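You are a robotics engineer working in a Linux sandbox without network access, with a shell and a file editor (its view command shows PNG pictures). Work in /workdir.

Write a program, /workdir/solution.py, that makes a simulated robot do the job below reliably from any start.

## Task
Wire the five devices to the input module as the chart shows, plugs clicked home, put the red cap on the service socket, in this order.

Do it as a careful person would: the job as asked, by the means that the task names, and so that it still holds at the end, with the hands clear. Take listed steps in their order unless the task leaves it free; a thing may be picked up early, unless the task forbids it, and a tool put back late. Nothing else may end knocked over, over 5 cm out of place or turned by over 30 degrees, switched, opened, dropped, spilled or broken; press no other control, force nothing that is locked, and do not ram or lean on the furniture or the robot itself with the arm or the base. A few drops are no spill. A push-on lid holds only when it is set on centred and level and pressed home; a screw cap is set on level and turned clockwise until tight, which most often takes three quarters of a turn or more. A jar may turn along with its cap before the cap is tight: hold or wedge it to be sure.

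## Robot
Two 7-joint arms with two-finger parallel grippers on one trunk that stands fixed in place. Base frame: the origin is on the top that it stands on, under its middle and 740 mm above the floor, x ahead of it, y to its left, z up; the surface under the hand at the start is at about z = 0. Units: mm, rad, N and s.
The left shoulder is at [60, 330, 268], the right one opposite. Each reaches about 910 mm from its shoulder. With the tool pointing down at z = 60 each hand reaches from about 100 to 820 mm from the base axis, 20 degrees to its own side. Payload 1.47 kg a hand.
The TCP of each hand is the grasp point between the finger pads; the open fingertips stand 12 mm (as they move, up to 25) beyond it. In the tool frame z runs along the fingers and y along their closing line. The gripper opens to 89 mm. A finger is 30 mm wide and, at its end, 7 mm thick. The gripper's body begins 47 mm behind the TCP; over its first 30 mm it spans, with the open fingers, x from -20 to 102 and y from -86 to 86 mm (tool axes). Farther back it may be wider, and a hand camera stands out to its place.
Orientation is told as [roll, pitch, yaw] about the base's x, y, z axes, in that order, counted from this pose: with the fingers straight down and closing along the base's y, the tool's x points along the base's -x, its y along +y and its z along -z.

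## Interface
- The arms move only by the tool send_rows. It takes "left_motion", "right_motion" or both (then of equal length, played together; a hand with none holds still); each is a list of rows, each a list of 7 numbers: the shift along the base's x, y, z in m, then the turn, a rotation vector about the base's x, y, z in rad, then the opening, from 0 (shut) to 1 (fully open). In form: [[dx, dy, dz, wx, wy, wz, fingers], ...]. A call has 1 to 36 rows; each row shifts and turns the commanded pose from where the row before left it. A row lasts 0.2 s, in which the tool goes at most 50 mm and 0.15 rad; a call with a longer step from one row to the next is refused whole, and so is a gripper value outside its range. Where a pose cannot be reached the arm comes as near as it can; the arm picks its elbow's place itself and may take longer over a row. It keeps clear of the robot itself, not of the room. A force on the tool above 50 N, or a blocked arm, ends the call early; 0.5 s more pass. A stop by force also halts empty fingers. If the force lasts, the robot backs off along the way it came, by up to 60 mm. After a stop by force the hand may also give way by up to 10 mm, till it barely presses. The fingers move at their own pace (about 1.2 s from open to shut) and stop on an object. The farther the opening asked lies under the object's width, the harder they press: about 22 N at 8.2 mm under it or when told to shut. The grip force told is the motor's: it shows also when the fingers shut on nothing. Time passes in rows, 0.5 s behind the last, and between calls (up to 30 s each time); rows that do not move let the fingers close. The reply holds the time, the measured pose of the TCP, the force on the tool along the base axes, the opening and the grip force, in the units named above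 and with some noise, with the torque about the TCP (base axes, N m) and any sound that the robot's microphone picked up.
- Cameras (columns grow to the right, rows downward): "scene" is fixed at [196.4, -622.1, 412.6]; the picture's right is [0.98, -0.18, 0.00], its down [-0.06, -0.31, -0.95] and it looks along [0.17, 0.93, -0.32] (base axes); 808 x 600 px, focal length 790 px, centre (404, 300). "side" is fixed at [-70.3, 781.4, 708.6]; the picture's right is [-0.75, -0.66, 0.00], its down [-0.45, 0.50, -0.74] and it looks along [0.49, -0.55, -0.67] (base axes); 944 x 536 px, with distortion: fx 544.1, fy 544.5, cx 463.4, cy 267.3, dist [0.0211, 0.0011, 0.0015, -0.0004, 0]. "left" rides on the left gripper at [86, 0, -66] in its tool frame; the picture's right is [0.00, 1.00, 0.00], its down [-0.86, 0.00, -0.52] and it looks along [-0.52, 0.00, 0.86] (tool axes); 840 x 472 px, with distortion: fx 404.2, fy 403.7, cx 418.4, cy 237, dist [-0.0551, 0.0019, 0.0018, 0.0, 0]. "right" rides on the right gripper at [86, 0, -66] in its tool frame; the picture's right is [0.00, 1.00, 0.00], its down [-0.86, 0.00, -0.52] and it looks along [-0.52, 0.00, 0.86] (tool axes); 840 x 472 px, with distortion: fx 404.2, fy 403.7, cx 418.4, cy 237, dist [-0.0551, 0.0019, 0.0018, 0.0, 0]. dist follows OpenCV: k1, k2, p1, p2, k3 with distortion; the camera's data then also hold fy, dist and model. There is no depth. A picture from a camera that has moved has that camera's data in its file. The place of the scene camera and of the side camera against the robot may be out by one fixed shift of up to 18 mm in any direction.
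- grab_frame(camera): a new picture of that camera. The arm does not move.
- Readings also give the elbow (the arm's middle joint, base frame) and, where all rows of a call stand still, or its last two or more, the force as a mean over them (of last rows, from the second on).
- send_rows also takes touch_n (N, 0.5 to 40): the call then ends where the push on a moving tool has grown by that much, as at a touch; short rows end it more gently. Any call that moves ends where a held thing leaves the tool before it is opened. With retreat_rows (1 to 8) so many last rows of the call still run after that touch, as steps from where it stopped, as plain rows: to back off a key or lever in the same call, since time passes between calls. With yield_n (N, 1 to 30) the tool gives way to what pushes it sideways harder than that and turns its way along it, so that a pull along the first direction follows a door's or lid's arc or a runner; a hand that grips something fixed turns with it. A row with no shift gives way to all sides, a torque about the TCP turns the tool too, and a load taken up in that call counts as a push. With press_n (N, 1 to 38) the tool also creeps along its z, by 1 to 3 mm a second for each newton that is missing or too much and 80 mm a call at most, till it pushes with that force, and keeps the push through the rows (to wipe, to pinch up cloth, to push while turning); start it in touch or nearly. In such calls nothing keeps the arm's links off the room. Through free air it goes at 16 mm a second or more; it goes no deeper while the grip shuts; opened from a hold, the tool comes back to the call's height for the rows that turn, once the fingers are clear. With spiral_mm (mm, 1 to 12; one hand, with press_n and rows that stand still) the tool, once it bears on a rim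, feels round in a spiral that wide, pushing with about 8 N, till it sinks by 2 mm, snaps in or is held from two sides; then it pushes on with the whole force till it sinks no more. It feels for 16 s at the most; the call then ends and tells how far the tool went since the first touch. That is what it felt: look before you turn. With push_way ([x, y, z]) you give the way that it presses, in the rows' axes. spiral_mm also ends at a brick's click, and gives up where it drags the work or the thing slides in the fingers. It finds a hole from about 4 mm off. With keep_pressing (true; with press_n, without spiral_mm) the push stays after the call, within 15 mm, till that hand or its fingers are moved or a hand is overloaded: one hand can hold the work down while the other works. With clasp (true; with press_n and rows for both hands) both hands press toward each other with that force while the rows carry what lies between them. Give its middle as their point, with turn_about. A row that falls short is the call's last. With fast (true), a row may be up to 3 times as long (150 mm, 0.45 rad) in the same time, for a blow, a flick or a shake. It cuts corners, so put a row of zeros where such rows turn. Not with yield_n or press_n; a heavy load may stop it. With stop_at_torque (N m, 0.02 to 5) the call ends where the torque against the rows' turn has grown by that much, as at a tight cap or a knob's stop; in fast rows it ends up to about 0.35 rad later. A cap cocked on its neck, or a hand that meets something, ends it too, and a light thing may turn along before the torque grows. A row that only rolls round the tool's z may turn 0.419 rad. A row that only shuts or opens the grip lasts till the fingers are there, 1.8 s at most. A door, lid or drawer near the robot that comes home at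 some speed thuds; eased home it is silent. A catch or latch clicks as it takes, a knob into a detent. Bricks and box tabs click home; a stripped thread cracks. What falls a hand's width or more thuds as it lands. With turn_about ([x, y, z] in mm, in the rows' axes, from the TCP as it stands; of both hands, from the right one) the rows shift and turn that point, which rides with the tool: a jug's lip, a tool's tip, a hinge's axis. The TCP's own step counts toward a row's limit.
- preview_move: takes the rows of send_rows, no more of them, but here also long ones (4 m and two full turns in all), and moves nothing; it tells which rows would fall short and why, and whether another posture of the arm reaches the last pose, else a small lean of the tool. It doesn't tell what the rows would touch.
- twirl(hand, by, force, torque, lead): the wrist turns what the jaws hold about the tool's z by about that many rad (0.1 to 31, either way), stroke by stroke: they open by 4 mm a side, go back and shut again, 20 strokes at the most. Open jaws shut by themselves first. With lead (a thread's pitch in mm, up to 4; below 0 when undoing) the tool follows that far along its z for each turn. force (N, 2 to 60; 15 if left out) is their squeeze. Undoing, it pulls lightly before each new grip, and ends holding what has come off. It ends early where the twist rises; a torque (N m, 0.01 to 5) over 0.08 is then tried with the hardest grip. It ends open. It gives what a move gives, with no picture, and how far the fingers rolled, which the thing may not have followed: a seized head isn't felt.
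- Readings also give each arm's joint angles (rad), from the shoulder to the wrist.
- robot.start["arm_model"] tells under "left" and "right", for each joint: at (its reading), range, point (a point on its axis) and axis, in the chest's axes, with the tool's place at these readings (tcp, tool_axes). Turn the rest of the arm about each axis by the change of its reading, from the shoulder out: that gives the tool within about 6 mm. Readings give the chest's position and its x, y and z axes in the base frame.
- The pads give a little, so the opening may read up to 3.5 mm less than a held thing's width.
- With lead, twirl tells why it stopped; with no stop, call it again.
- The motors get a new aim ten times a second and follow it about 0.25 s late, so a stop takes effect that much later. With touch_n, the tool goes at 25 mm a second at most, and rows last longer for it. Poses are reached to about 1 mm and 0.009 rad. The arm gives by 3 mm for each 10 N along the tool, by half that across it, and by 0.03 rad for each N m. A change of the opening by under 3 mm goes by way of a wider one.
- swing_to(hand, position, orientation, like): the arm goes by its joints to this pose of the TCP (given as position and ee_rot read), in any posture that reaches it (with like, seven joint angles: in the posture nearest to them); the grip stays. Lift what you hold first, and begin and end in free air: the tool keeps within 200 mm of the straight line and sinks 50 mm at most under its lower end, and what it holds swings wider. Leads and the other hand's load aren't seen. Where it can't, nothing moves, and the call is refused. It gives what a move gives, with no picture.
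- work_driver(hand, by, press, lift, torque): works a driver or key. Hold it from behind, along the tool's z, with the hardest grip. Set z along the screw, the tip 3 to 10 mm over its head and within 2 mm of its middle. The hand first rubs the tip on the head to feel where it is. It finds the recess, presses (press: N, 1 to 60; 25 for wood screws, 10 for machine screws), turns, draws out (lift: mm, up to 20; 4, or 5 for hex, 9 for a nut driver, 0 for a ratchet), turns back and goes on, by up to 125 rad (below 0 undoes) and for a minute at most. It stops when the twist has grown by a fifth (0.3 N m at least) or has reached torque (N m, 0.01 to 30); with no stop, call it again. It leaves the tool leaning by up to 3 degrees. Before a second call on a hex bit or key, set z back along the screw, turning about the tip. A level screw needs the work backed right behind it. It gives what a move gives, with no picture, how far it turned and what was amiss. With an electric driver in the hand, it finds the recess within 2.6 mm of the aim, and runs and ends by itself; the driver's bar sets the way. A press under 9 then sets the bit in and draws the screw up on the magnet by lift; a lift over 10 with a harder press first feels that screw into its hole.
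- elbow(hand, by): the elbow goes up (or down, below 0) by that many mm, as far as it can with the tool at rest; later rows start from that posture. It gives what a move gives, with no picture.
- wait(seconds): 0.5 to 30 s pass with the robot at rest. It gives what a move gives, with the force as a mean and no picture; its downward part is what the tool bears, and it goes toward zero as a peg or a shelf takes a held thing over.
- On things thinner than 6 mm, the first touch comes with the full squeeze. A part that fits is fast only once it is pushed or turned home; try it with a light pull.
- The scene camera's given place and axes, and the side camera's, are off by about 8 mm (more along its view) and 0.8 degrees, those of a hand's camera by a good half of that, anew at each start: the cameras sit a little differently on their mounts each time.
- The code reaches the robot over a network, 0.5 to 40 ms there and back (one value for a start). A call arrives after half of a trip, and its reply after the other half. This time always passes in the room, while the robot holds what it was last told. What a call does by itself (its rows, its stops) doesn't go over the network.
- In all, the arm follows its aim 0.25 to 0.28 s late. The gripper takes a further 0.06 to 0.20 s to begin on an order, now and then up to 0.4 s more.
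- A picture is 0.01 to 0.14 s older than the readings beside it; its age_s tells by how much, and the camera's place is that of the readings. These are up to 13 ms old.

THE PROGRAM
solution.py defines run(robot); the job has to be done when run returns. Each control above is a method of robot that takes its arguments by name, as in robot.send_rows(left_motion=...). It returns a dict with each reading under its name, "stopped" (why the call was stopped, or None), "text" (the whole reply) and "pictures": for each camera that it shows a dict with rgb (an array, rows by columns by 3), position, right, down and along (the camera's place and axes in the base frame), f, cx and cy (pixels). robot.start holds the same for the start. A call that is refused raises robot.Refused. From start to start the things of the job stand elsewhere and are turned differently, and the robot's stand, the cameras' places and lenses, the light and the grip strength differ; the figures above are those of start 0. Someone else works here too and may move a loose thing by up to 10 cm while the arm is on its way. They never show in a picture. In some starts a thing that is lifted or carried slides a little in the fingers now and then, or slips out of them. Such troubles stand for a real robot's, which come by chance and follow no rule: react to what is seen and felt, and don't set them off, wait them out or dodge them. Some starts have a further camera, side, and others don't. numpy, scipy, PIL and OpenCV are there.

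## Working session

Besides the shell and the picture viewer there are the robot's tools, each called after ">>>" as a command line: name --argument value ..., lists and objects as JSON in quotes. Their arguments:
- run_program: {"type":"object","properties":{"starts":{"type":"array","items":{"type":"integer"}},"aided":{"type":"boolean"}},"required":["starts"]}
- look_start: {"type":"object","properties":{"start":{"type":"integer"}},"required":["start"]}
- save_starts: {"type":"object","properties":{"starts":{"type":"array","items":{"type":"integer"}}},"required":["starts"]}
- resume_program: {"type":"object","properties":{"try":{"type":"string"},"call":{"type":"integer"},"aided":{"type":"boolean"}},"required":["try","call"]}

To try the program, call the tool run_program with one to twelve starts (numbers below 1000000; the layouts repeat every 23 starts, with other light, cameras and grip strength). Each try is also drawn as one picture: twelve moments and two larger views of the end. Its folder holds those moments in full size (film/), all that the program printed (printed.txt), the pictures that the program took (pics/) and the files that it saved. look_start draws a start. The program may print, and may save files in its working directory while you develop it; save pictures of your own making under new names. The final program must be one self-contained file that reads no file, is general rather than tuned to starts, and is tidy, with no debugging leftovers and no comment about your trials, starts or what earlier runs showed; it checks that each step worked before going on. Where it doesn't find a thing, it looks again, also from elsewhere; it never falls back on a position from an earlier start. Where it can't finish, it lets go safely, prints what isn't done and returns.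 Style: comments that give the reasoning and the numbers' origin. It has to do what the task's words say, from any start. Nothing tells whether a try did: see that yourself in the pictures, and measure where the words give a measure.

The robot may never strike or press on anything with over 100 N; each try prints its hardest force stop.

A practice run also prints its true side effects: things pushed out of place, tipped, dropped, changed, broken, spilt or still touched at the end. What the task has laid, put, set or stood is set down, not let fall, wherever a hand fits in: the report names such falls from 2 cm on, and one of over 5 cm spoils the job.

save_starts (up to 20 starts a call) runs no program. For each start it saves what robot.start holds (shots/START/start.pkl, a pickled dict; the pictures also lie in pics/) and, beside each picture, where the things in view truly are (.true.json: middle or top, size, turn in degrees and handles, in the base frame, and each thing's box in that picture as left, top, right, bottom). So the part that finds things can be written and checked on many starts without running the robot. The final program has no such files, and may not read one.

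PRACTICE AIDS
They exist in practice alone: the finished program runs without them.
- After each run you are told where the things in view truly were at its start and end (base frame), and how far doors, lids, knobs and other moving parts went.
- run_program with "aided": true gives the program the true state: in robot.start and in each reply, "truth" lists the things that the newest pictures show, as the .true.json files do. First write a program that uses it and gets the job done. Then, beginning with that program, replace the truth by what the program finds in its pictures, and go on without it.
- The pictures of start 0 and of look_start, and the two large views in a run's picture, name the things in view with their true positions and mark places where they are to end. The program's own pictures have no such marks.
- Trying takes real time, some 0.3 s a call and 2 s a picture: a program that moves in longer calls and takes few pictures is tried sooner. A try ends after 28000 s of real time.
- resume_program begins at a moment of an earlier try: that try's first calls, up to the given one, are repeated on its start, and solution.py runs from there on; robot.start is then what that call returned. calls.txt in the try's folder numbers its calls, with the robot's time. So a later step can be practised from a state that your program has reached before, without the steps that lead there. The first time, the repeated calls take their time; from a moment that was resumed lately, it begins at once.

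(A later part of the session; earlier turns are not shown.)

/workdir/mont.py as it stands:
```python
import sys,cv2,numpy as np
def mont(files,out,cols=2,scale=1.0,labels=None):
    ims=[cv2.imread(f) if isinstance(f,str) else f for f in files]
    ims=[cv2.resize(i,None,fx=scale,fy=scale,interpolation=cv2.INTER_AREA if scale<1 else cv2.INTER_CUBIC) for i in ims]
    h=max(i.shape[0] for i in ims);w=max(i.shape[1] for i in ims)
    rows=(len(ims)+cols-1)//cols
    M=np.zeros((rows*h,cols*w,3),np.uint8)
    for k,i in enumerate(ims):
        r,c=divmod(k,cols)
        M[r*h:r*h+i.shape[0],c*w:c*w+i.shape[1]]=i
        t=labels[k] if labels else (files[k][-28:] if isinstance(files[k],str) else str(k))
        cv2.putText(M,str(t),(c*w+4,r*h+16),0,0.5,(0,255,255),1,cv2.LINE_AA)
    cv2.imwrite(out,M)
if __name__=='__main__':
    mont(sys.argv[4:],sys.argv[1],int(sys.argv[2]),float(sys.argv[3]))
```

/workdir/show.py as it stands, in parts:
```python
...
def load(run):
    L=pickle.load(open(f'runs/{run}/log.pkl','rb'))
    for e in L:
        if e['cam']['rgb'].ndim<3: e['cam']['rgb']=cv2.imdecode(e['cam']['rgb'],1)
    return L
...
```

```bash
cd /workdir && cat src/60_grasp.py dev_tail.py
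```

```text
# ---------------------------------------------------------------- grasps and the room they need

def box_points(xs, ys, zs, spacing):
    """Points that fill a box, its corners among them."""
    return box_corners(*(np.linspace(a, b, int(abs(b - a) / spacing) + 2) for a, b in (xs, ys, zs)))


@functools.cache
def finger_points(gap):
    """The fingers in the tool's frame, as the side camera shows them: tips, pads and links."""
    tip, inner = fingertip_reach(gap), gap / 2
    parts = (((0, 7), (0, 12)), ((0, 11), (12, 33)), ((0, 24), (36, 55)), ((0, 41), (60, 80)))
    return np.concatenate([box_points((-15, 15), side * (inner + np.array(out)), tip - np.array(back), 8)
                           for side in (-1, 1) for out, back in parts])


# Behind the fingers: the gripper's body, the motor on its back and the camera on its front.
BODY_POINTS = np.concatenate([box_points((-25, 25), (-50, 50), (-130, -47), 20),
                              box_points((-56, -25), (-25, 25), (-130, -78), 15),
                              box_points((25, 102), (-35, 35), (-105, -64), 20)])


def obstacles(wired):
    """Lower and upper corners of the boxes round the housings, their feet and the wired plugs."""
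    ahead, aside, height = FOOT_MARGIN
    boxes = [((0, y - half, -50), (HOUSING_DEPTH, y + half, top)) for y, half, top in HOUSINGS]
    boxes += [((-ahead, y - half - aside, -50), (HOUSING_DEPTH, y + half + aside, height)) for y, half, _ in HOUSINGS]
    for socket in wired:
        home = seated(socket)
        boxes.append((home.at(SHOULDER - 2) - (0, NUT_R, NUT_R), home.at(NUT_FRONT) + (0, NUT_R, NUT_R)))
        boxes.append((home.at(TAIL - 6) - (0, NECK_R, NECK_R), home.centre + (0, NECK_R, NECK_R)))
    return np.array(boxes, float).transpose(1, 0, 2)


def clearance(pose, gap, boxes, lifts=(0,)):
    """The least distance from the gripper, also lifted by so much, to the boxes; below 0 inside one."""
    points = pose.tcp + np.concatenate([finger_points(gap), BODY_POINTS]) @ pose.axes.T
    points = np.concatenate([points + lift * UP for lift in lifts])
    points = points[points[:, 0] > -75, None]
    return np.maximum(boxes[0] - points, points - boxes[1]).max(2).min(initial=20)


def holding(grip, place, roll=0):
    """The pose that brings a plug, held at grip in the tool's frame, to this place."""
    across = unit(np.cross(grip.axis, UP))
    in_tool = np.array([grip.axis, across, np.cross(grip.axis, across)])
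    axes = turn(UP, place.heading) @ turn(LEFT, -place.pitch) @ turn(AHEAD, roll) @ in_tool
    return Pose(place.centre - axes @ grip.centre, axes)


def plugging_pose(grip, socket, wired):
    """(pose, roll, room) with the plug home. The hand rolls round the plug to pass a tall device."""
    boxes = obstacles(wired - {socket})
    options = []
    for roll in (0, -15, -30, -38, 15, 30):
        pose = holding(grip, seated(socket), roll)
        options.append((pose, roll, clearance(pose, OPEN_GAP, boxes, (0, 25))))
        if options[-1][2] > 4:
            break
    return max(options, key=lambda option: option[2] - 0.02 * abs(option[1]))


OPEN_GAP = 25.0  # 5 mm of play on either side of a plug
HOVER = 52.0  # lifted by this, the fingertips are above all cables


@dataclass
class Grasp:
    pose: Pose
    gap: float
    grip: Plug  # the plug in the tool's frame
    cost: float
    pluggable: bool  # else the plug can only be laid down better


def tip_height(pose):
    return (pose.tcp + finger_points(2 * NUT_R) @ pose.axes.T)[:, 2].min()


def plug_grasps(plug, lead, wired, views):
    """Ways to take this plug, the best first. The views, if any, tell where other leads are.

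    The best is by the front of the body, with the pads 8 mm short of the nut's front, so that they
    do not meet the housing, and a tilt of 10 degrees, which keeps the gripper's back off the devices.
    """
    boxes, others = obstacles(wired), set(CHART) - {lead}
    places = {-6: 0, -10: 0.4, -3: 0.4, 8: 3, -45: 7}  # the last is on the cable
    tilts = {10: 0, 3: 0.8, 17: 0.6, 24: 3}
    grasps = []
    for s, tilt, gap, flip in itertools.product(places, tilts, (OPEN_GAP, 20.0), (0, 180)):
        heading = (plug.heading + flip + 180) % 360 - 180
        if abs(heading) > 115:
            continue
        pose = aim(*plug.at(s), tilt + plug.pitch * (-1 if flip else 1), heading)
        pose = pose.moved((8 - fingertip_reach(2 * NUT_R)) * pose.axes[:, 2])
        pose = pose.moved(min(tip_height(pose), 0) / -pose.axes[2, 2] * pose.axes[:, 2])
        if clearance(pose, gap, obstacles(()), (0, 25, HOVER)) < 1.5:
            continue
        cost = places[s] + tilts[tilt] + 0.7 * (gap < OPEN_GAP) + 5 * bool(flip)
        cost += 14 * ramp(clearance(pose, gap, boxes, (0, 10, 20, 30, 40)), 4, -3)
        if views:
            cost += cable_cost(pose, gap, views, others)
        grasps.append(Grasp(pose, gap, pose.to_tool(plug), cost, -12 < s < 0 and not flip))
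    return sorted(grasps, key=lambda grasp: grasp.cost)


def cable_cost(pose, gap, views, leads):
    """About 3 for each cable that the fingers would come down on, 1.5 for one between them."""
    tip = fingertip_reach(gap)
    cost = 0
    for weight, across in ((3, (gap / 2, gap / 2 + 10)), (3, (-gap / 2 - 10, -gap / 2)), (1.5, (-gap / 2, gap / 2))):
        sole = pose.tcp + box_points((-16, 16), across, (tip, tip), 2)[::2] @ pose.axes.T
        columns = sole[:, None] + np.arange(1.0, 48, 3)[:, None] * UP
        # A cable along the whole finger covers 32 x 4.4 mm, which is 35 of these columns.
        cost += weight * min(clutter(views, leads, columns).max(1).sum() / 35, 1.5)
    return cost


def is_covered(plug, lead, views):
    """Whether another cable passes over the plug's front, so that lifting it would hook that cable."""
    front = plug.at(np.arange(10.0, NOSE + 8, 2)[:, None])
    columns = front[:, None] + np.arange(3.0, 42, 3)[:, None] * UP
    return clutter(views, set(CHART) - {lead}, columns).max() > 0.6


def carrying_way(grip, start, place, roll=0):
    """Poses that take a held plug over the wired cables, which are up to 48 mm high, to a place."""
    lane = lambda y, heading: Plug(np.array([LANE_X, y, 57.0]), pointing(heading, 0))
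    here = start.from_tool(grip)
    way = [start.moved((57 - here.centre[2]) * UP)]
    if here.centre[0] > LANE_X - 20:
        way.append(holding(grip, lane(here.centre[1], (here.heading + place.heading) / 2)))
    return way + [holding(grip, lane(place.centre[1], place.heading), roll), holding(grip, place, roll)]


def holding_cap(grip, centre):
    """The pose that brings the cap, held at grip in the tool's frame, upright to this place."""
    axes = Rotation.align_vectors([UP], [TOOL_DOWN @ grip.axis])[0].as_matrix() @ TOOL_DOWN
    return Pose(centre - axes @ grip.centre, axes)


def cap_way(start, end):
    """Poses that take the cap along the lane, just above the cables, to 25 mm over its place."""
    low = 85.0
    high = max(low, end.tcp[2] + 25)
    lane = lambda pose, z: aim(LANE_X, pose.tcp[1], z)
    return [start.at_height(low), lane(start, low), lane(end, low), lane(end, high), end.at_height(high),
            end.moved(25 * UP)]




# ======== development only ========
import pickle, time, traceback
np.set_printoptions(precision=1, suppress=True, linewidth=200)
LOG = []; CTX = ['start']; DET = open('detail.txt', 'w')
def det(*a): print(*a, file=DET, flush=True)
def _wrap(cls, name, after):
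    f = getattr(cls, name)
    def g(self, *a, **k):
        try: r = f(self, *a, **k)
        except Exception as e:
            after(self, a, k, e); raise
        after(self, a, k, r); return r
    setattr(cls, name, g)
def _ctx(cls, name, show=lambda s, *a, **k: ''):
    f = getattr(cls, name)
    def g(self, *a, **k):
        CTX.append(name); t = show(self, *a, **k); det('>>', name, t)
        if t: print(t)
        try: return f(self, *a, **k)
        finally: CTX.pop()
    setattr(cls, name, g)
def _look(self):
    o = self.robot.grab_frame(camera=self.name); c = o['pictures'][self.name]
    LOG.append(dict(hand=self.name, cam={**c, 'rgb': cv2.imencode('.png', c['rgb'])[1]}, opening=float(self.reading('opening')), cal=self.calibration.copy(),
                    tag=CTX[-1], truth=o.get('truth', []), p=self.pose.tcp, R=self.pose.axes))
    det('   pic', len(LOG) - 1, CTX[-1])
    return View(c, float(self.reading('opening')), self.calibration)
Hand.look = _look
def _moved(s, a, k, r):
    ex = [l.replace('the force on the tool changed by as much as was asked', 'TOUCH').split('; the commanded')[0][:150] for l in s.reply['text'].split('\n') if not l.startswith(('left_', 'right_', 'clock', 'chest', 'left joints', 'right joints'))]
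    det('  ', s.name[0], s.reply['clock'], s.pose.tcp, 'e', s.pose.tcp - a[-1].tcp if a else '', 'f', s.force, 'o', s.reading('opening'), {q: k[q] for q in k if q.endswith(('_n', '_mm'))} or '', ex or '')
    if any('heard' in l and 'snap' not in l for l in ex): print('   ', s.reply['clock'], CTX[-1], [l for l in ex if 'heard' in l])
_wrap(Hand, 'move', _moved)
_wrap(Hand, 'reaches', lambda s, a, k, r: r is True or det('   unreachable', s.name, s.posture, a[1 % len(a)].tcp, a[-1].tcp))
_wrap(Hand, 'calibrate', lambda s, a, k, r: det('cal', s.name, s.calibration))
P = lambda p: f"({p.centre[0]:.0f},{p.centre[1]:.0f},{p.centre[2]:.0f} h{p.heading:.0f} p{p.pitch:.0f} s{p.score:.2f})"
_wrap(Job, 'update', lambda s, a, k, r: det('   loose', {l[:3]: ' '.join(map(P, v)) for l, v in s.loose.items() if v}))
_wrap(Job, 'take_stock', lambda s, a, k, r: print('stock', sum(map(len, s.loose.values())), s.stacking, s.cap and P(s.cap)))
_wrap(Job, 'choose_move', lambda s, a, k, r: det('   choice', r if isinstance(r, Exception) else (r[0], P(r[1]), r[2])))
for n in ('put_down', 'plug_in', 'recover', 'check_wiring', 'pick_cap', 'set_cap_aside', 'put_cap_on', 'scan_half', 'look_over', 'bring_arm'): _ctx(Job, n)
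_ctx(Hand, 'calibrate'); _ctx(Job, 'check_cap', lambda s, c: f'clicked {c}')
_wrap(Hand, 'take_posture', lambda s, a, k, r: det('   posture', s.name, a, s.reply['clock'], s.reading('joint angles').round(2).tolist()))
_wrap(Hand, 'park', lambda s, a, k, r: s.is_in(s.posture) or det('   drifted', s.name, s.reading('joint angles').round(2).tolist()))
_wrap(Job, 'push_home', lambda s, a, k, r: (r is True and heard(s.hand.reply, 'snap')) or print('   push', r, 'no snap, short', round((a[0].tcp - s.hand.pose.tcp) @ a[1], 1), k))
_ctx(Job, 'carry_out', lambda s, so, p, g, v: f"{s.hand.reply['clock']:.0f}s #{len(LOG)} {s.hand.name[0]}{s.hand.posture[0]} {LEAD_OF[so]} {so} {P(p)} {'STAGE' if g == STAGED else ''}")
_ctx(Job, 'pick', lambda s, l, p, g, v: '' if g.cost < 1 else f"   cost {g.cost:.1f} gap {g.gap} {P(g.grip)}")
def _fn(name, after):
    f = globals()[name]
    def g(*a, **k):
        r = f(*a, **k); after(a, r); return r
    globals()[name] = g
def _held(a, r):
    d = r.at(NOSE) - a[2].at(NOSE); t = f"   held {P(r)} nose moved {d}"; det(t)
    if np.abs(d).max() > 2.5: print(t)
_fn('fit_held_plug', _held)
_fn('seating', lambda a, r: r is not None and det('   seating', a[2], r))
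_fn('fit_cap', lambda a, r: det('   fit_cap', len(a[0]), r.centre, round(r.pitch), round(r.score, 2), 'moved', r.centre - a[1].centre))
_fn('is_covered', lambda a, r: r and print('   covered'))
_run = run
def run(robot):
    t = time.process_time()
    try: _run(robot)
    except Exception: print(traceback.format_exc()[-900:])
    finally:
        pickle.dump(LOG, open('log.pkl', 'wb')); print('cpu', round(time.process_time() - t))
```

```bash
cd /workdir && cat src/70_job.py
```

```text
# ---------------------------------------------------------------- the job

LEAD_OF = {socket: lead for lead, pair in CHART.items() for socket in pair}
NOSE_LENGTH = NOSE - NUT_FRONT
# The latches take at 12 to 15 N. The hand is held back by 1 mm for each 2.4 N, so an aim that lies
# 14 mm beyond home is sure to raise the force that ends the push.
PUSH_N, OVERSHOOT = 20, 14
CAP_GAP = 2 * CAP_R + 12
# Where the cap can wait: beyond the last device, so that no wired cable hangs over it.
CAP_SPOTS = [(x, SOCKET_Y["PORTE"] - aside, CAP_HEIGHT / 2) for x, aside in ((-25, 75), (-70, 65), (-15, 110), (-120, 65))]


def backed_off(socket, gap):
    """The plug lined up with its socket, the nose this far before the face."""
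    return Plug(seated(socket).at(-NOSE_LENGTH - gap), AHEAD)


def is_in_mouth(plug, socket):
    """Whether the plug's nose is in this socket, home or not."""
    return np.linalg.norm(plug.at(NOSE - NOSE_LENGTH / 2) - socket_point(socket)) < 12


class Job:
    def __init__(self, robot):
        self.hands = {name: Hand(robot, name) for name in ("left", "right")}
        self.hand = self.hands["left"]  # the one at work; the other is parked
        self.failures = (Trouble, robot.Refused)
        self.loose = {lead: [] for lead in CHART}  # plugs as last seen
        self.wired = set()
        self.stacking = set()
        self.setbacks = dict.fromkeys(SOCKET_Y, 0)
        self.cap = None
        self.capped = False

    # ------------------------------------------------------------ arms

    def engage(self, name, posture, ys=()):
        """Put one arm to work in this posture. If it is to reach far across, the other gives way."""
        hand, other = self.hands[name], self.hands["right" if name == "left" else "left"]
        other.park()
        if any(hand.own_side(y) < -170 for y in ys) and other.posture == "inward":
            hand.park()
            other.take_posture("outward")
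        if hand is not self.hand or hand.posture != posture:
            hand.take_posture(posture)
        self.hand = hand

    def arm_choices(self, ys):
        """The (arm, posture) that may serve all these places, the likeliest first."""
        strains = {}
        for (name, hand), posture in itertools.product(self.hands.items(), POSTURES):
            low, high = POSTURES[posture][2]
            own = hand.own_side(np.array(ys))
            beyond = max(low - own.min(), own.max() - high, 0)
            if beyond < 230:
                change = 10 * (hand is not self.hand) + 25 * (posture != hand.posture)
                strains[name, posture] = beyond + change + 0.05 * abs(own.mean() - (low + high) / 2)
        return sorted(strains, key=strains.get)

    def engage_able(self, ys, is_able):
        """Engage an arm that passes this test of its reach, if there is one."""
        for name, posture in self.arm_choices(ys):
            self.engage(name, posture, ys)
            if is_able():
                return True
            self.hand.take_posture(posture)  # the elbow may merely have drifted
            if is_able():
                return True
        return False

    def look_over(self, x, y):
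        """A stereo pair from above this place, seen between the open fingers; its base runs across the cables."""
        return self.hand.look_down(x, (y - 35, y + 35), tilt=np.interp(x, (-70, -30), (-18, -10)))

    # ------------------------------------------------------------ what lies where

    def get_bearings(self):
        """Calibrate both hands and take stock, each on its own half of the bench."""
        station = (430, 0, 0, 0)  # only where to start looking: about the middle of the arms' reach
        for hand in self.hands.values():
            hand.park()
        views = []
        for name in self.hands:
            self.engage(name, "inward")
            self.hand.calibrate(station)
            station = self.hand.calibration[6:10]
            views += self.scan_half()
        self.take_stock(views)

    def scan_half(self, shift=0):
        ys = (10, 130, 250) if self.hand.side > 0 else (-110, -230, -350)
        low, high = POSTURES[self.hand.posture][2]
        own = np.clip(self.hand.own_side(np.array(ys) + shift), low, high + 40)
        return self.hand.look_down(-130, self.hand.side * own - self.hand.calibration[7], 235 + abs(shift), -28, gap=0)

    def survey(self, shift=0):
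        """Look over the whole bench again."""
        views = []
        for name in sorted(self.hands, key=lambda name: name != self.hand.name):
            self.engage(name, "inward")
            views += self.scan_half(shift)
        self.take_stock(views)

    def take_stock(self, views):
        self.loose = {lead: [] for lead in CHART}
        self.update(views)
        self.stacking = find_stacking(views)
        self.cap = find_cap(views)

    def update(self, views):
        """Bring up to date what these pictures show: which plugs are home, and where the others are."""
        for socket in sorted(self.wired):
            out = seating(views, LEAD_OF[socket], socket)
            if out is not None and out > 3:
                print(f"The plug in {socket} is not home.")
                self.wired.remove(socket)
        for lead, sockets in CHART.items():
            homes = [seated(socket) for socket in sockets if socket in self.wired]
            if len(homes) == 2:
                self.loose[lead] = []
                continue
            seen = [plug for plug in find_plugs(views, lead) if plug.score > 0.45 and plug.centre[0] < -8
                    and all(np.linalg.norm(plug.centre - home.centre) > 20 for home in homes)]
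            unseen = [plug for plug in self.loose[lead]
                      if sum(view.shows_well(plug.centre, 25) for view in views) < 2
                      and all(np.linalg.norm(plug.centre - other.centre) > 40 for other in seen)]
            self.loose[lead] = (seen + unseen)[:2 - len(homes)]

    def assignment(self):
        """The plug for each socket, such that no lead crosses itself; None if a plug is missing."""
        plugs = {socket: seated(socket) for socket in self.wired}
        for lead, sockets in CHART.items():
            free = sorted(set(sockets) - self.wired, key=SOCKET_Y.get)
            if len(self.loose[lead]) < len(free):
                return None
            plugs.update(zip(free, sorted(self.loose[lead], key=lambda plug: plug.at(-50)[1])))
        return plugs

    def choose_move(self, favourite=None):
        """(socket, plug, STAGED or WIRED) of the best next move."""
        for shift in (0, 40, -40, None):
            plugs = self.assignment()
            if plugs:
                break
            if shift is None:
                raise Trouble("a plug is nowhere to be seen")
            self.survey(shift)
        costs = plan_moves(plugs, self.wired, self.stacking)
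        for socket, goal in costs:
            costs[socket, goal] += (0.002 * abs(plugs[socket].centre[1] - self.hand.pose.tcp[1])
                                    + 1.5 * self.setbacks[socket] - 1.5 * (socket == favourite))
        socket, goal = min(costs, key=costs.get)
        return socket, plugs[socket], goal

    def note_stacking(self, socket, place):
        """A lead that is moved comes to lie on top of those that it passes over."""
        plugs, lead = self.assignment(), LEAD_OF[socket]
        path = carry_path(plugs[socket], place)
        courses = {name: lead_course(*(plugs[s] for s in pair)) for name, pair in CHART.items()}
        before = courses.pop(lead)
        after = lead_course(*(place if s == socket else plugs[s] for s in CHART[lead]))
        for other, course in courses.items():
            had, has = len(crossings(before, course)), len(crossings(after, course))
            if not had:
                self.stacking -= {(lead, other), (other, lead)}
            if has > had or len(crossings(path, course)):
                self.stacking.add((lead, other))

    def check_wiring(self):
        """Look at every socket from close by; plugs that are not home count as loose again."""
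        before = set(self.wired)
        for y in sorted((245, 25, -280), key=lambda y: abs(y - self.hand.pose.tcp[1])):
            if any(abs(SOCKET_Y[socket] - y) < 130 for socket in self.wired):
                self.engage(*self.arm_choices((y,))[0])
                self.update(self.hand.look_down(-90, (y - 45, y + 45), tilt=-5))
        pops = [place for hand in self.hands.values() for place in hand.pops]
        for hand in self.hands.values():
            hand.pops.clear()
        if len(pops) > len(before - self.wired):
            # A plug can lose its latch without coming out: those near the sound are pressed again.
            for socket in sorted(self.wired):
                if any(abs(SOCKET_Y[socket] - place[1]) < 110 for place in pops):
                    self.wired.remove(socket)
                    self.loose[LEAD_OF[socket]].append(seated(socket))

    # ------------------------------------------------------------ taking and leaving things

    def take(self, pose, width, what):
        """Come down from above on a thing of this width and shut the fingers on it."""
        hand = self.hand
        # The first move ends with the fingertips just over the thing; the short second one is truer.
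        for height in (17, 0):
            goal = pose.moved(height * UP)
            hand.move(goal.at_height(hand.pose.tcp[2]), goal, step=8, settle=0, touch_n=4)
            if hand.pose.tcp[2] > goal.tcp[2] + 6:
                raise Trouble(f"something is in the fingers' way to {what}")
        hand.move(gap=0, settle=1)
        if abs(hand.reading("opening") - width) > 3.6:
            raise Trouble(f"the fingers missed {what}")

    def put_down(self, pose):
        """Lower the held thing till it or the fingertips are on the table, and let go."""
        pose = pose.moved(max(-tip_height(pose), 0) * UP)
        self.hand.move(pose.moved(20 * UP), step=20, settle=0)
        self.hand.move(pose.moved(-2 * UP), step=6, settle=0, touch_n=4)
        self.let_go()

    def let_go(self):
        hand = self.hand
        hand.move(gap=float(hand.reading("opening")) + 10, settle=1)
        out = hand.pose.moved(-35 * hand.pose.axes[:, 2])
        hand.move(out, out.moved(30 * UP - 10 * AHEAD), step=25, settle=0)

    def push_home(self, home, way, travel, feel):
        """Push the held thing along the way to this pose, from so far off. True if it is home.

        With feel, a thing that is stopped at the mouth is worked in with a spiral.
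        """
        hand = self.hand
        short = lambda: (home.tcp - hand.pose.tcp) @ way
        # The first row takes out what the hand stands aside, before anything touches.
        reply = hand.move(home.moved(-travel * way), home.moved(OVERSHOOT * way), step=4, settle=0, touch_n=PUSH_N)
        if not heard(reply, "snap") and short() > 1.5 and feel:
            reply = hand.move(press_n=PUSH_N, spiral_mm=4, push_way=(hand.to_base @ way).tolist())
        return heard(reply, "snap") or abs(short()) < 1.5

    def recover(self):
        """After a setback: set down what is held, before the sockets, and get clear."""
        hand = self.hand
        here = hand.pose
        if hand.gap == 0 and hand.reading("opening") > 2:
            if here.tcp[2] > 45:
                back = here.moved(min(LANE_X - here.tcp[0], 0) * AHEAD)
                heading = np.degrees(np.arctan2(-here.axes[1, 0], -here.axes[0, 0]))
                level = aim(*back.tcp, 10 * (hand.reading("opening") < NUT_R + CAP_R), heading)
                hand.move(back, level, step=20, settle=0)
                self.put_down(level.at_height(0))
            else:
                self.let_go()
        elif here.tcp[2] < TRAVEL_Z - 10:
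            hand.move(here.moved(-10 * here.axes[:, 2]), here.at_height(TRAVEL_Z), step=25, settle=0)

    # ------------------------------------------------------------ moving one plug

    def destinations(self, socket, plug, goal):
        """Where the plug might be taken, the wanted place first, then ever humbler ones."""
        places = [seated(socket)] * (goal == WIRED) + [staged(socket)]
        for share in (0.5, 0):
            y = plug.centre[1] + share * (SOCKET_Y[socket] - plug.centre[1])
            places.append(Plug(np.array([LANE_X, y, NUT_R]), AHEAD))
        places.append(Plug(places[-1].centre, pointing(plug.heading - np.clip(plug.heading, -70, 70), 0)))
        return places

    def first_reachable(self, grasps, socket, place):
        """The first grasp with which the arm gets the plug to this place."""
        tried = []
        for grasp in grasps:
            if any(np.allclose(grasp.pose.axes, axes) for axes in tried):
                continue
            roll = 0
            if is_in_mouth(place, socket):
                _, roll, room = plugging_pose(grasp.grip, socket, self.wired) if grasp.pluggable else (None, 0, 0)
                if room < 3:
                    continue
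            tried.append(grasp.pose.axes)
            way = carrying_way(grasp.grip, grasp.pose, place, roll)
            if self.hand.reaches(grasp.pose.at_height(TRAVEL_Z), grasp.pose, *way):
                return grasp
        return None

    def bring_arm(self, socket, plug, goal):
        """Engage an arm that can make this move."""
        grasps = plug_grasps(plug, LEAD_OF[socket], self.wired, [])
        for place in self.destinations(socket, plug, goal):
            if is_in_mouth(place, socket) and not any(grasp.pluggable for grasp in grasps):
                continue
            if self.engage_able((plug.centre[1], place.centre[1]), lambda: self.first_reachable(grasps, socket, place)):
                return
        raise Trouble(f"no arm reaches the plug for {socket}")

    def move_a_plug(self):
        socket, plug, goal = self.choose_move()
        try:
            # What the look from above shows may change the plan.
            for _ in range(4):
                self.bring_arm(socket, plug, goal)
                views, looked_at = self.look_over(*plug.centre[:2]), (self.hand, plug)
                self.update(views)
                socket, plug, goal = self.choose_move(socket)
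                if self.hand is looked_at[0] and np.linalg.norm(plug.centre - looked_at[1].centre) < 45:
                    break
            else:
                raise Trouble("the plugs keep changing their places")
            self.carry_out(socket, plug, goal, views)
        except self.failures:
            self.setbacks[socket] += 1
            raise

    def carry_out(self, socket, plug, goal, views):
        hand, lead = self.hand, LEAD_OF[socket]
        grasps = plug_grasps(plug, lead, self.wired, views)
        for place in self.destinations(socket, plug, goal):
            # A grasp that only allows laying the plug down costs the handling once more.
            fair = [grasp for grasp in grasps if grasp.cost < grasps[0].cost + 3 or not is_in_mouth(place, socket)]
            grasp = self.first_reachable(fair, socket, place)
            if grasp:
                break
        else:
            raise Trouble(f"no way to take the plug for {socket}")
        grip = self.pick(lead, plug, grasp, views)
        self.note_stacking(socket, place)
        others = [other for other in self.loose[lead] if other is not plug]
        try:
            if is_in_mouth(plug, socket) and is_in_mouth(place, socket):
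                if self.push_home(hand.pose.moved((place.centre - plug.centre) * AHEAD), AHEAD, 0, feel=False):
                    return self.leave_home(socket, others)
            if plug.centre[2] > 25 or is_covered(plug, lead, views):
                hand.move(hand.pose.moved(-28 * plug.axis + 2 * UP), step=10, settle=0)
            if is_in_mouth(place, socket):
                self.plug_in(socket, grip)
                self.leave_home(socket, others)
            else:
                hand.move(*carrying_way(grip, hand.pose, place)[:-1], step=25, settle=0)
                self.put_down(holding(grip, place))
                self.loose[lead] = others + [place]
        except self.failures:
            self.loose[lead] = others + [Plug(np.array([LANE_X, hand.pose.tcp[1], NUT_R]), AHEAD)]
            raise

    def leave_home(self, socket, others):
        self.wired.add(socket)
        self.loose[LEAD_OF[socket]] = others
        self.let_go()

    def pick(self, lead, plug, grasp, views):
        """Take hold of the plug after a last look, as it may have been moved; return it in the tool's frame."""
        hand = self.hand
        hand.travel(grasp.pose.moved(HOVER * UP), gap=grasp.gap)
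        view = hand.look()
        now = fit_plug([view, *views], lead, plug, (1, 1, 1, 2, 2))
        if view.shows(now.centre) and edge_match(view, lead, now.centre[None], now.axis[None], 1.5)[0] < 0.3:
            raise Trouble(f"the {lead} plug is no longer where it was")
        on_cable = np.linalg.norm(grasp.grip.centre) > 40
        self.take(grasp.pose.moved((now.centre - plug.centre) * (1, 1, 0)), 2 * (CABLE_R if on_cable else BODY_R),
                  f"the {lead} plug")
        grip = hand.pose.to_tool(now)
        return Plug(grip.centre * (1, 0, 1), unit(grip.axis * (1, 0, 1)))  # the pads have lined it up

    def plug_in(self, socket, grip):
        """Carry the held plug to its socket and push it home."""
        hand, lead = self.hand, LEAD_OF[socket]
        _, roll, _ = plugging_pose(grip, socket, self.wired)
        hand.move(*carrying_way(grip, hand.pose, backed_off(socket, 22), roll), step=25)
        for attempt in range(3):
            # The plug may have slid or pitched between the pads, so it is measured before each push.
            held = fit_held_plug(hand.look(), lead, hand.pose.from_tool(grip))
            grip = hand.pose.to_tool(held)
            home, _, room = plugging_pose(grip, socket, self.wired)
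            if held.score < 0.5 or room < 0 or abs(held.pitch) > 25:
                raise Trouble(f"the plug for {socket} sits badly in the fingers")
            hand.move(*(home.moved(-(NOSE_LENGTH + gap) * AHEAD) for gap in (14, 5)), step=8)
            if self.push_home(home, AHEAD, NOSE_LENGTH + 5, feel=attempt > 0):
                return
            hand.move(hand.pose.moved(-10 * AHEAD), home.moved(-(NOSE_LENGTH + 22) * AHEAD), step=8)
        raise Trouble(f"the plug does not go into {socket}")

    def wire(self):
        if any(hand.pops for hand in self.hands.values()):
            self.check_wiring()
        self.move_a_plug()
        if len(self.wired) == len(SOCKET_Y):
            self.check_wiring()

    # ------------------------------------------------------------ the cap

    def pick_cap(self, goal):
        """Take the cap from above with an arm that reaches the goal; return it in the tool's frame, and the views."""
        for shift in (0, 40, -40):
            if self.cap is None:
                self.survey(shift)
        if self.cap is None:
            raise Trouble("the cap is nowhere to be seen")
        # The fingertips stay 4 mm above the cap's rim, and so above the module in the end.
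        height = fingertip_reach(2 * CAP_R) + 4
        end = aim(*goal).moved((height - CAP_HEIGHT / 2) * UP)
        reaches = lambda pose: self.hand.reaches(pose.at_height(TRAVEL_Z), pose, *cap_way(pose, end), end)
        x, y, _ = self.cap.centre
        if not self.engage_able((y, goal[1]), lambda: reaches(aim(x, y, height))):
            raise Trouble("no arm reaches the cap")
        hand, views = self.hand, self.look_over(x, y)
        seen = find_cap(views)
        self.cap = seen
        if seen is None or np.linalg.norm(seen.centre[:2] - (x, y)) > 45:
            raise Trouble("the cap is no longer where it was")

        def cost(pose):
            room = clearance(pose, CAP_GAP, obstacles(self.wired), (0, 20, 40, 60))
            return cable_cost(pose, CAP_GAP, views, CHART) + 2 * (1 + pose.axes[0, 0]) + 20 * ramp(room, 6, 0)

        poses = [aim(*seen.centre[:2], height, 0, heading) for heading in range(-75, 76, 15)]
        pose = next(filter(reaches, sorted(poses, key=cost)), None)
        if pose is None:
            raise Trouble("the cap is out of reach")
        hand.travel(pose.moved(HOVER * UP), gap=CAP_GAP)
        view = hand.look()
        now = fit_cap([view, *views], seen)
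        if cap_match(view, now.centre[None], UP[None], 1.5)[0] < 0.4:
            raise Trouble("the cap is no longer where it was")
        self.take(pose.moved((now.centre - seen.centre) * (1, 1, 0)), 2 * CAP_R, "the cap")
        grip = hand.pose.to_tool(now)
        return Plug(grip.centre * (1, 0, 1), grip.axis), views

    def cap_is_in_the_way(self):
        return self.cap is not None and self.cap.centre[1] > SOCKET_Y["PORTE"] - 45

    def set_cap_aside(self):
        grip, views = self.pick_cap(CAP_SPOTS[0])
        around = box_points((-17, 17), (-26, 26), (3, 3), 3)[None]
        spot = np.array(min(CAP_SPOTS, key=lambda spot: clutter(views, [*CHART, "red"], spot + around).sum() // 10))
        pose = holding_cap(grip, spot)
        self.hand.move(*cap_way(self.hand.pose, pose), step=25, settle=0)
        self.put_down(pose)
        self.cap = Plug(spot, UP)

    def put_cap_on(self):
        grip, _ = self.pick_cap(CAP_HOME)
        hand = self.hand
        hand.move(*cap_way(hand.pose, holding_cap(grip, CAP_HOME)), step=30)
        for attempt in range(3):
            # Between the pads a thing slides downward rather than sideways.
            held = fit_cap([hand.look()], hand.pose.from_tool(grip), (0.02, 0, 0.004), hand.pose.axes[:, 1], lean=6)
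            grip = hand.pose.to_tool(held)
            if held.score < 0.5 or held.pitch < 70:
                raise Trouble("the cap sits badly in the fingers")
            home = holding_cap(grip, CAP_HOME)
            hand.move(home.moved((SERVICE_LENGTH + 5) * UP), step=8)
            if self.push_home(home, -UP, SERVICE_LENGTH + 5, feel=attempt > 0):
                clicked = heard(hand.reply, "snap")
                self.let_go()
                return self.check_cap(clicked)
            hand.move(hand.pose.moved(12 * UP), home.moved(25 * UP), step=8)
        raise Trouble("the cap does not go on")

    def check_cap(self, clicked):
        """See that the cap is on; if it has not clicked, press it with the shut fingertips."""
        hand = self.hand
        hand.move(aim(-20, 0, 140, 20), gap=60)
        cap = fit_cap([hand.look()], Plug(CAP_HOME, UP), (0.1, 0, 0))
        if cap.score < 0.5 or np.linalg.norm(cap.centre - CAP_HOME) > 5:
            self.cap = None
            raise Trouble("the cap is not on the service socket")
        if not clicked:
            touching = aim(*CAP_HOME).moved((CAP_HEIGHT / 2 + fingertip_reach(0)) * UP)
            hand.move(hand.pose.at_height(TRAVEL_Z), touching.at_height(TRAVEL_Z), touching.moved(8 * UP), gap=0, step=20)
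            self.push_home(touching, -UP, 8, feel=False)
            hand.move(touching.at_height(TRAVEL_Z), step=20)
        self.capped = True

    # ------------------------------------------------------------ all of it

    def persist(self, step, done, setbacks):
        """Repeat a step until it is done or has gone wrong so many times."""
        for _ in range(40):
            if done() or setbacks == 0:
                break
            try:
                step()
            except self.failures as trouble:
                print(f"Setback: {trouble}.")
                setbacks -= 1
                for _ in range(3):
                    with contextlib.suppress(*self.failures):
                        self.recover()
                        break
        return done()

    def do(self):
        if not self.persist(self.get_bearings, lambda: any(self.loose.values()), 3):
            return
        self.persist(self.set_cap_aside, lambda: not self.cap_is_in_the_way(), 3)
        if self.persist(self.wire, lambda: len(self.wired) == len(SOCKET_Y), 14):
            self.persist(self.put_cap_on, lambda: self.capped, 6)

    def finish(self):
        for hand in self.hands.values():
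            with contextlib.suppress(*self.failures):
                hand.park()
        undone = [f"the {LEAD_OF[socket]} plug in {socket}" for socket in SOCKET_Y if socket not in self.wired]
        undone += ["the cap on the service socket"] * (not self.capped)
        print("Not done: " + ", ".join(undone) + "." if undone else "All ten plugs are home and the cap is on.")


def run(robot):
    job = Job(robot)
    job.do()
    job.finish()
```

```bash
cd /workdir && cat show.py det.sh chk.py; ls runs runs/011_start4 shots; cat runs/011_start4/printed.txt | head -60
```

```text
import sys,pickle,cv2
from mont import mont
def load(run):
    L=pickle.load(open(f'runs/{run}/log.pkl','rb'))
    for e in L:
        if e['cam']['rgb'].ndim<3: e['cam']['rgb']=cv2.imdecode(e['cam']['rgb'],1)
    return L
if __name__=='__main__':
    L=load(sys.argv[1]);sel=sys.argv[2].split(',');cols=int(sys.argv[3]);sc=float(sys.argv[4])
    def ok(i,e):
        for s in sel:
            if s==e['tag'] or s==str(i):return True
            if '-' in s and s[0].isdigit():
                a,b=s.split('-')
                if int(a)<=i<=int(b):return True
    I=[i for i,e in enumerate(L) if ok(i,e)]
    mont([L[i]['cam']['rgb'][...,::-1].copy() for i in I],sys.argv[5] if len(sys.argv)>5 else 'v/a.png',cols,sc,[f"{i} {L[i]['tag']} {L[i]['hand']}" for i in I])
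#!/bin/sh
# det.sh RUN FROMTIME NLINES
awk "/carry_out $2s/{p=1} p" runs/$1/detail.txt | grep -v -e '^   loose' -e '^   seating' -e '^>> look_over' -e '^>> bring' -e 'pic.*look_over' -e 'scan_half' -e 'o 8[89]\.[0-9]  $' | sed -e 's/stopped in row/row/; s/ (left hand)//; s/ (right hand)//; s/{.touch_n.: /T/' | cut -c1-170 | head -$3
# poor man's pyflakes: undefined global names and unused top-level names
import ast,builtins,sys,re
src=''.join(open(f).read() for f in sorted(__import__('glob').glob('src/*.py')))
t=ast.parse(src)
stores={n.id for n in ast.walk(t) if isinstance(n,ast.Name) and isinstance(n.ctx,ast.Store)}
defs={n.name for n in ast.walk(t) if isinstance(n,(ast.FunctionDef,ast.ClassDef))}
args={a.arg for n in ast.walk(t) if isinstance(n,ast.arguments) for a in n.args+n.kwonlyargs+[x for x in (n.vararg,n.kwarg) if x]}
imps={(a.asname or a.name).split('.')[0] for n in ast.walk(t) if isinstance(n,(ast.Import,ast.ImportFrom)) for a in n.names}
exc={n.name for n in ast.walk(t) if isinstance(n,ast.ExceptHandler)}
loads={n.id for n in ast.walk(t) if isinstance(n,ast.Name) and isinstance(n.ctx,ast.Load)}
attrs={n.attr for n in ast.walk(t) if isinstance(n,ast.Attribute)}
print('undefined',loads-stores-defs-args-imps-exc-set(dir(builtins)))
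print('unused',(stores|defs|imps)-loads-attrs-{'_','run','__init__'})
selfattrs={n.attr for n in ast.walk(t) if isinstance(n,ast.Attribute) and isinstance(n.value,ast.Name) and n.value.id in('self','hand','view')}
setattrs={n.attr for n in ast.walk(t) if isinstance(n,ast.Attribute) and isinstance(n.ctx,ast.Store)}
print('attr?',selfattrs-setattrs-defs-stores)
print('long',[i+1 for i,l in enumerate(src.split('\n')) if len(l)>120], len(src.split('\n')))
runs:
003_start1
004_start1
005_start1
006_start0
006_start1
006_start10
006_start17
007_start1
008_start0
008_start1
009_start1
009_start4
010_start0
011_start10
011_start12
011_start13
011_start15
011_start17
011_start4

runs/011_start4:
calls.txt
detail.txt
film
film.png
log.pkl
pics
printed.txt
solution.py

shots:
0
1
10
11
12
13
14
15
16
17
18
19
2
20
21
22
3
4
5
6
7
8
9
stock 10 {('black', 'purple')} (-95,-313,8 h0 p90 s0.90)
86s #21 ro blue PORTE (-74,-356,7 h-2 p-0 s0.99) 
   covered
122s #25 ri orange VOYANT (-95,-70,8 h-10 p-1 s0.99) 
   covered
153s #29 li purple CAPTEUR (-59,71,8 h-1 p-3 s0.97) 
   covered
Setback: stopped in row 8 (left hand): the held thing left the tool; the commanded pose is now the measured one.
182s #34 li yellow RIDEAU (-57,335,8 h2 p-2 s0.97) 
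   covered
207s #38 li purple CAPTEUR (-79,80,8 h5 p-2 s0.99) 
   covered
   held (-44,201,40 h-1 p4 s0.91) nose moved [ 5.3 -1.5 -0.8]
   push False no snap, short 4.4 {'feel': False}
   push False no snap, short -1.9 {'feel': True}
248s #44 li yellow X1 (-55,245,8 h14 p-1 s0.97) 
   covered
275s #48 li orange X2 (-83,17,10 h36 p-6 s0.98) 
   cost 1.2 gap 25.0 (-6,0,17 h-180 p10 s0.00)
   covered
302s #52 li purple X3 (-88,-50,9 h-54 p-2 s1.00) 
   covered
   held (-50,1,47 h-0 p7 s0.95) nose moved [0.1 0.2 3.7]
328s #56 li black X4 (-107,-115,8 h-19 p-3 s0.94) 
355s #60 ri blue X5 (-70,-267,9 h-2 p-1 s0.99) STAGE
   covered
379s #63 ri black CAMERA (-132,-204,9 h-43 p-3 s0.88) 
405s #67 ri blue X5 (-85,-126,14 h51 p-21 s0.98) 
   covered
   push False no snap, short -2.4 {'feel': False}
   push True no snap, short 0.0 {'feel': True}
clicked False
All ten plugs are home and the cap is on.
cpu 94
```

View /workdir/start0/pics/000_scene.png

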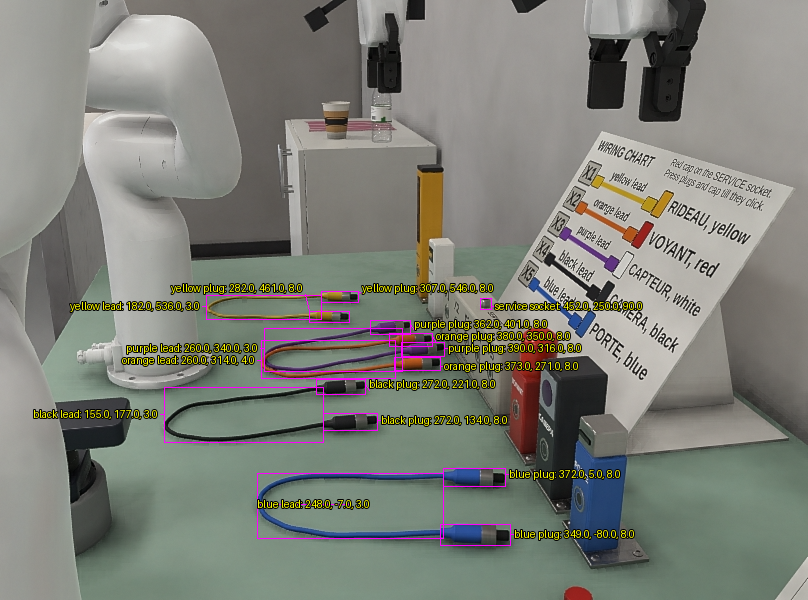

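```bash
cd /workdir && cat > t_held.py <<'EOF'
import sys,pickle,glob,re,numpy as np,cv2
from show import load
exec(''.join(open(f).read() for f in sorted(glob.glob('src/*.py'))))
np.set_printoptions(precision=1,suppress=True,linewidth=200)
L=load('011_start4')
for i,e in enumerate(L):
    if e['tag'] in('plug_in',):
        print(i,e['hand'],e['p'],e['cal'])
        print([t for t in e['truth'] if 'plug' in str(t.get('name',t))][:3]); break
EOF
python3 t_held.py; ./det.sh 011_start4 207 50
```

```text
22 right [ -59.8 -352.8   64.9] [  1.7   5.1  -6.    0.1  -0.   -0.3 430.4   0.1   0.3  -0. ]
[{'name': 'yellow plug', 'centre': [373.0, 335.0, 8.0], 'size': [16.0, 16.0, 57.0], 'yaw': -87.0, 'tilt': 90, 'foot_top_z': [0.0, 16.0]}, {'name': 'yellow plug', 'centre': [378.0, 247.0, 8.0], 'size': [16.0, 16.0, 57.0], 'yaw': -87.0, 'tilt': 90, 'foot_top_z': [0.0, 16.0]}, {'name': 'orange plug', 'centre': [346.0, 19.0, 8.0], 'size': [16.0, 16.0, 57.0], 'yaw': -99.0, 'tilt': 90, 'foot_top_z': [-1.0, 17.0]}]
>> carry_out 207s #38 li purple CAPTEUR (-79,80,8 h5 p-2 s0.99) 
>> pick 
   l 213.4 [-90.7  81.1  77.6] e [-2.6  1.5 -0.7] f [ 0.7  0.3 -0.1] o 25.6  
   pic 38 pick
   l 215.8 [-86.5  79.2  42.1] e [ 1.6 -0.3 -1.2] f [-0.1  1.   0.6] o 25.6 T4} 
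   l 217.5 [-87.6  78.4  27.3] e [ 0.4 -1.1  1. ] f [ 0.2 -0.2  1. ] o 25.6 T4} ['row 3: TOUCH']
   l 218.9 [-87.5  78.4  27.5] e  f [-0.4 -0.5 -0.2] o 15.6  
   l 220.0 [-114.9   76.1   29.7] e [ 0.5  0.2 -0.6] f [-0.9  0.6 -0.5] o 15.6  
>> plug_in 
   l 222.9 [-58.3 201.6  62. ] e [ 0.6  1.6 -2.5] f [0.5 0.5 0.2] o 15.6  
   pic 39 plug_in
   held (-44,201,40 h-1 p4 s0.91) nose moved [ 5.3 -1.5 -0.8]
   l 224.9 [-46.1 198.9  69.3] e [-0.4 -1.7  1.2] f [ 0.1 -1.  -0.7] o 15.6  
   l 227.2 [-34.1 199.7  66.9] e [-18.4  -0.9  -1.2] f [-0.2 -1.2  0.4] o 15.6 T20} ['row 9: TOUCH']
   l 229.1 [-61.1 201.7  69.5] e [1.6 1.1 1.4] f [ 0.   0.4 -0.4] o 15.6  
   pic 40 plug_in
   held (-50,202,47 h2 p3 s0.92) nose moved [-1.2  1.8  2. ]
   l 231.4 [-44.9 199.6  68.1] e [-1.5 -0.2  0. ] f [-0.3  0.2 -0.3] o 15.6  
   l 233.8 [-25.5 199.7  67.9] e [-12.1  -0.1  -0.2] f [ 2.8 -1.6 -3.9] o 15.6 T20} ['row 9: TOUCH']
   l 235.9 [-61.5 200.3  68.4] e [-1.1  0.5  0.3] f [ 0.5  0.1 -0.3] o 15.6  
   pic 41 plug_in
   held (-52,200,46 h0 p-0 s0.91) nose moved [-0.6 -0.4  0.1]
   l 238.2 [-42.8 200.1  68. ] e [ 0.3 -0.1  0.5] f [0.7 0.5 0.4] o 15.6  
   l 240.5 [-22.7 199.9  66.4] e [-9.6 -0.3 -1.1] f [-18.9   0.2   6.4] o 15.6 T20} ['heard: snap']
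   l 242.1 [-22.8 199.9  66.3] e  f [ 0.1  1.3 -0.4] o 26.3  
   l 243.4 [-23.  200.9 133.4] e [10.6  1.2  2.1] f [0.3 0.1 0. ] o 26.3  
   choice ('X1', '(-55,245,8 h14 p0 s0.92)', 2)
   drifted right [0.89, -0.98, -0.63, 2.31, -0.51, 1.7, -2.7]
   choice ('X1', '(-55,245,8 h14 p-1 s0.97)', 2)
>> carry_out 248s #44 li yellow X1 (-55,245,8 h14 p-1 s0.97) 
>> pick 
   l 253.8 [-62.9 241.5  80.4] e [ 0.9 -1.5  2. ] f [-0.4 -0.4  0.2] o 24.6  
   pic 44 pick
   l 256.2 [-62.6 242.3  43.1] e [ 1.1 -0.6 -0.3] f [-0.3 -0.1  0.3] o 24.6 T4} 
   l 258.0 [-64.1 244.4  27.5] e [-0.4  1.4  1.1] f [ 0.1 -0.5  0.2] o 24.6 T4} ['row 4: TOUCH']
   l 259.3 [-64.1 244.3  27.5] e  f [0.2 0.2 0.9] o 15.5  
   l 260.4 [-91.6 237.4  29.9] e [-0.3 -0.1 -0. ] f [ 0.2 -0.  -0.4] o 15.5  
>> plug_in 
   l 263.5 [-59.5  98.2  65.7] e [-0.1 -1.8  1.4] f [-0.1 -0.1 -0.4] o 15.5  
   pic 45 plug_in
   held (-48,98,45 h-0 p3 s0.93) nose moved [2.  0.  0.5]
   l 265.6 [-42.6 100.9  64.3] e [ 0.8  0.9 -1.6] f [-0.3 -0.3 -1. ] o 15.5  
   l 268.1 [-24.4  99.8  64.4] e [-11.   -0.2  -1.5] f [ 3.5 -1.2 -4.6] o 15.5 T20} ['heard: snap', 'row 9: TOUCH']
   l 269.7 [-24.5  99.8  64.2] e  f [-0.1 -0.4  0.4] o 25.1  
   l 271.0 [-38.7 100.9 130.2] e [-0.9  1.2  1.2] f [ 0.3 -0.1 -0.2] o 25.1  
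   choice ('X2', '(-83,17,9 h31 p-7 s0.99)', 2)
   drifted right [0.89, -0.98, -0.63, 2.31, -0.51, 1.7, -2.7]
   choice ('X2', '(-83,17,10 h36 p-6 s0.98)', 2)
>> carry_out 275s #48 li orange X2 (-83,17,10 h36 p-6 s0.98) 
>> pick    cost 1.2 gap 25.0 (-6,0,17 h-180 p10 s0.00)
```

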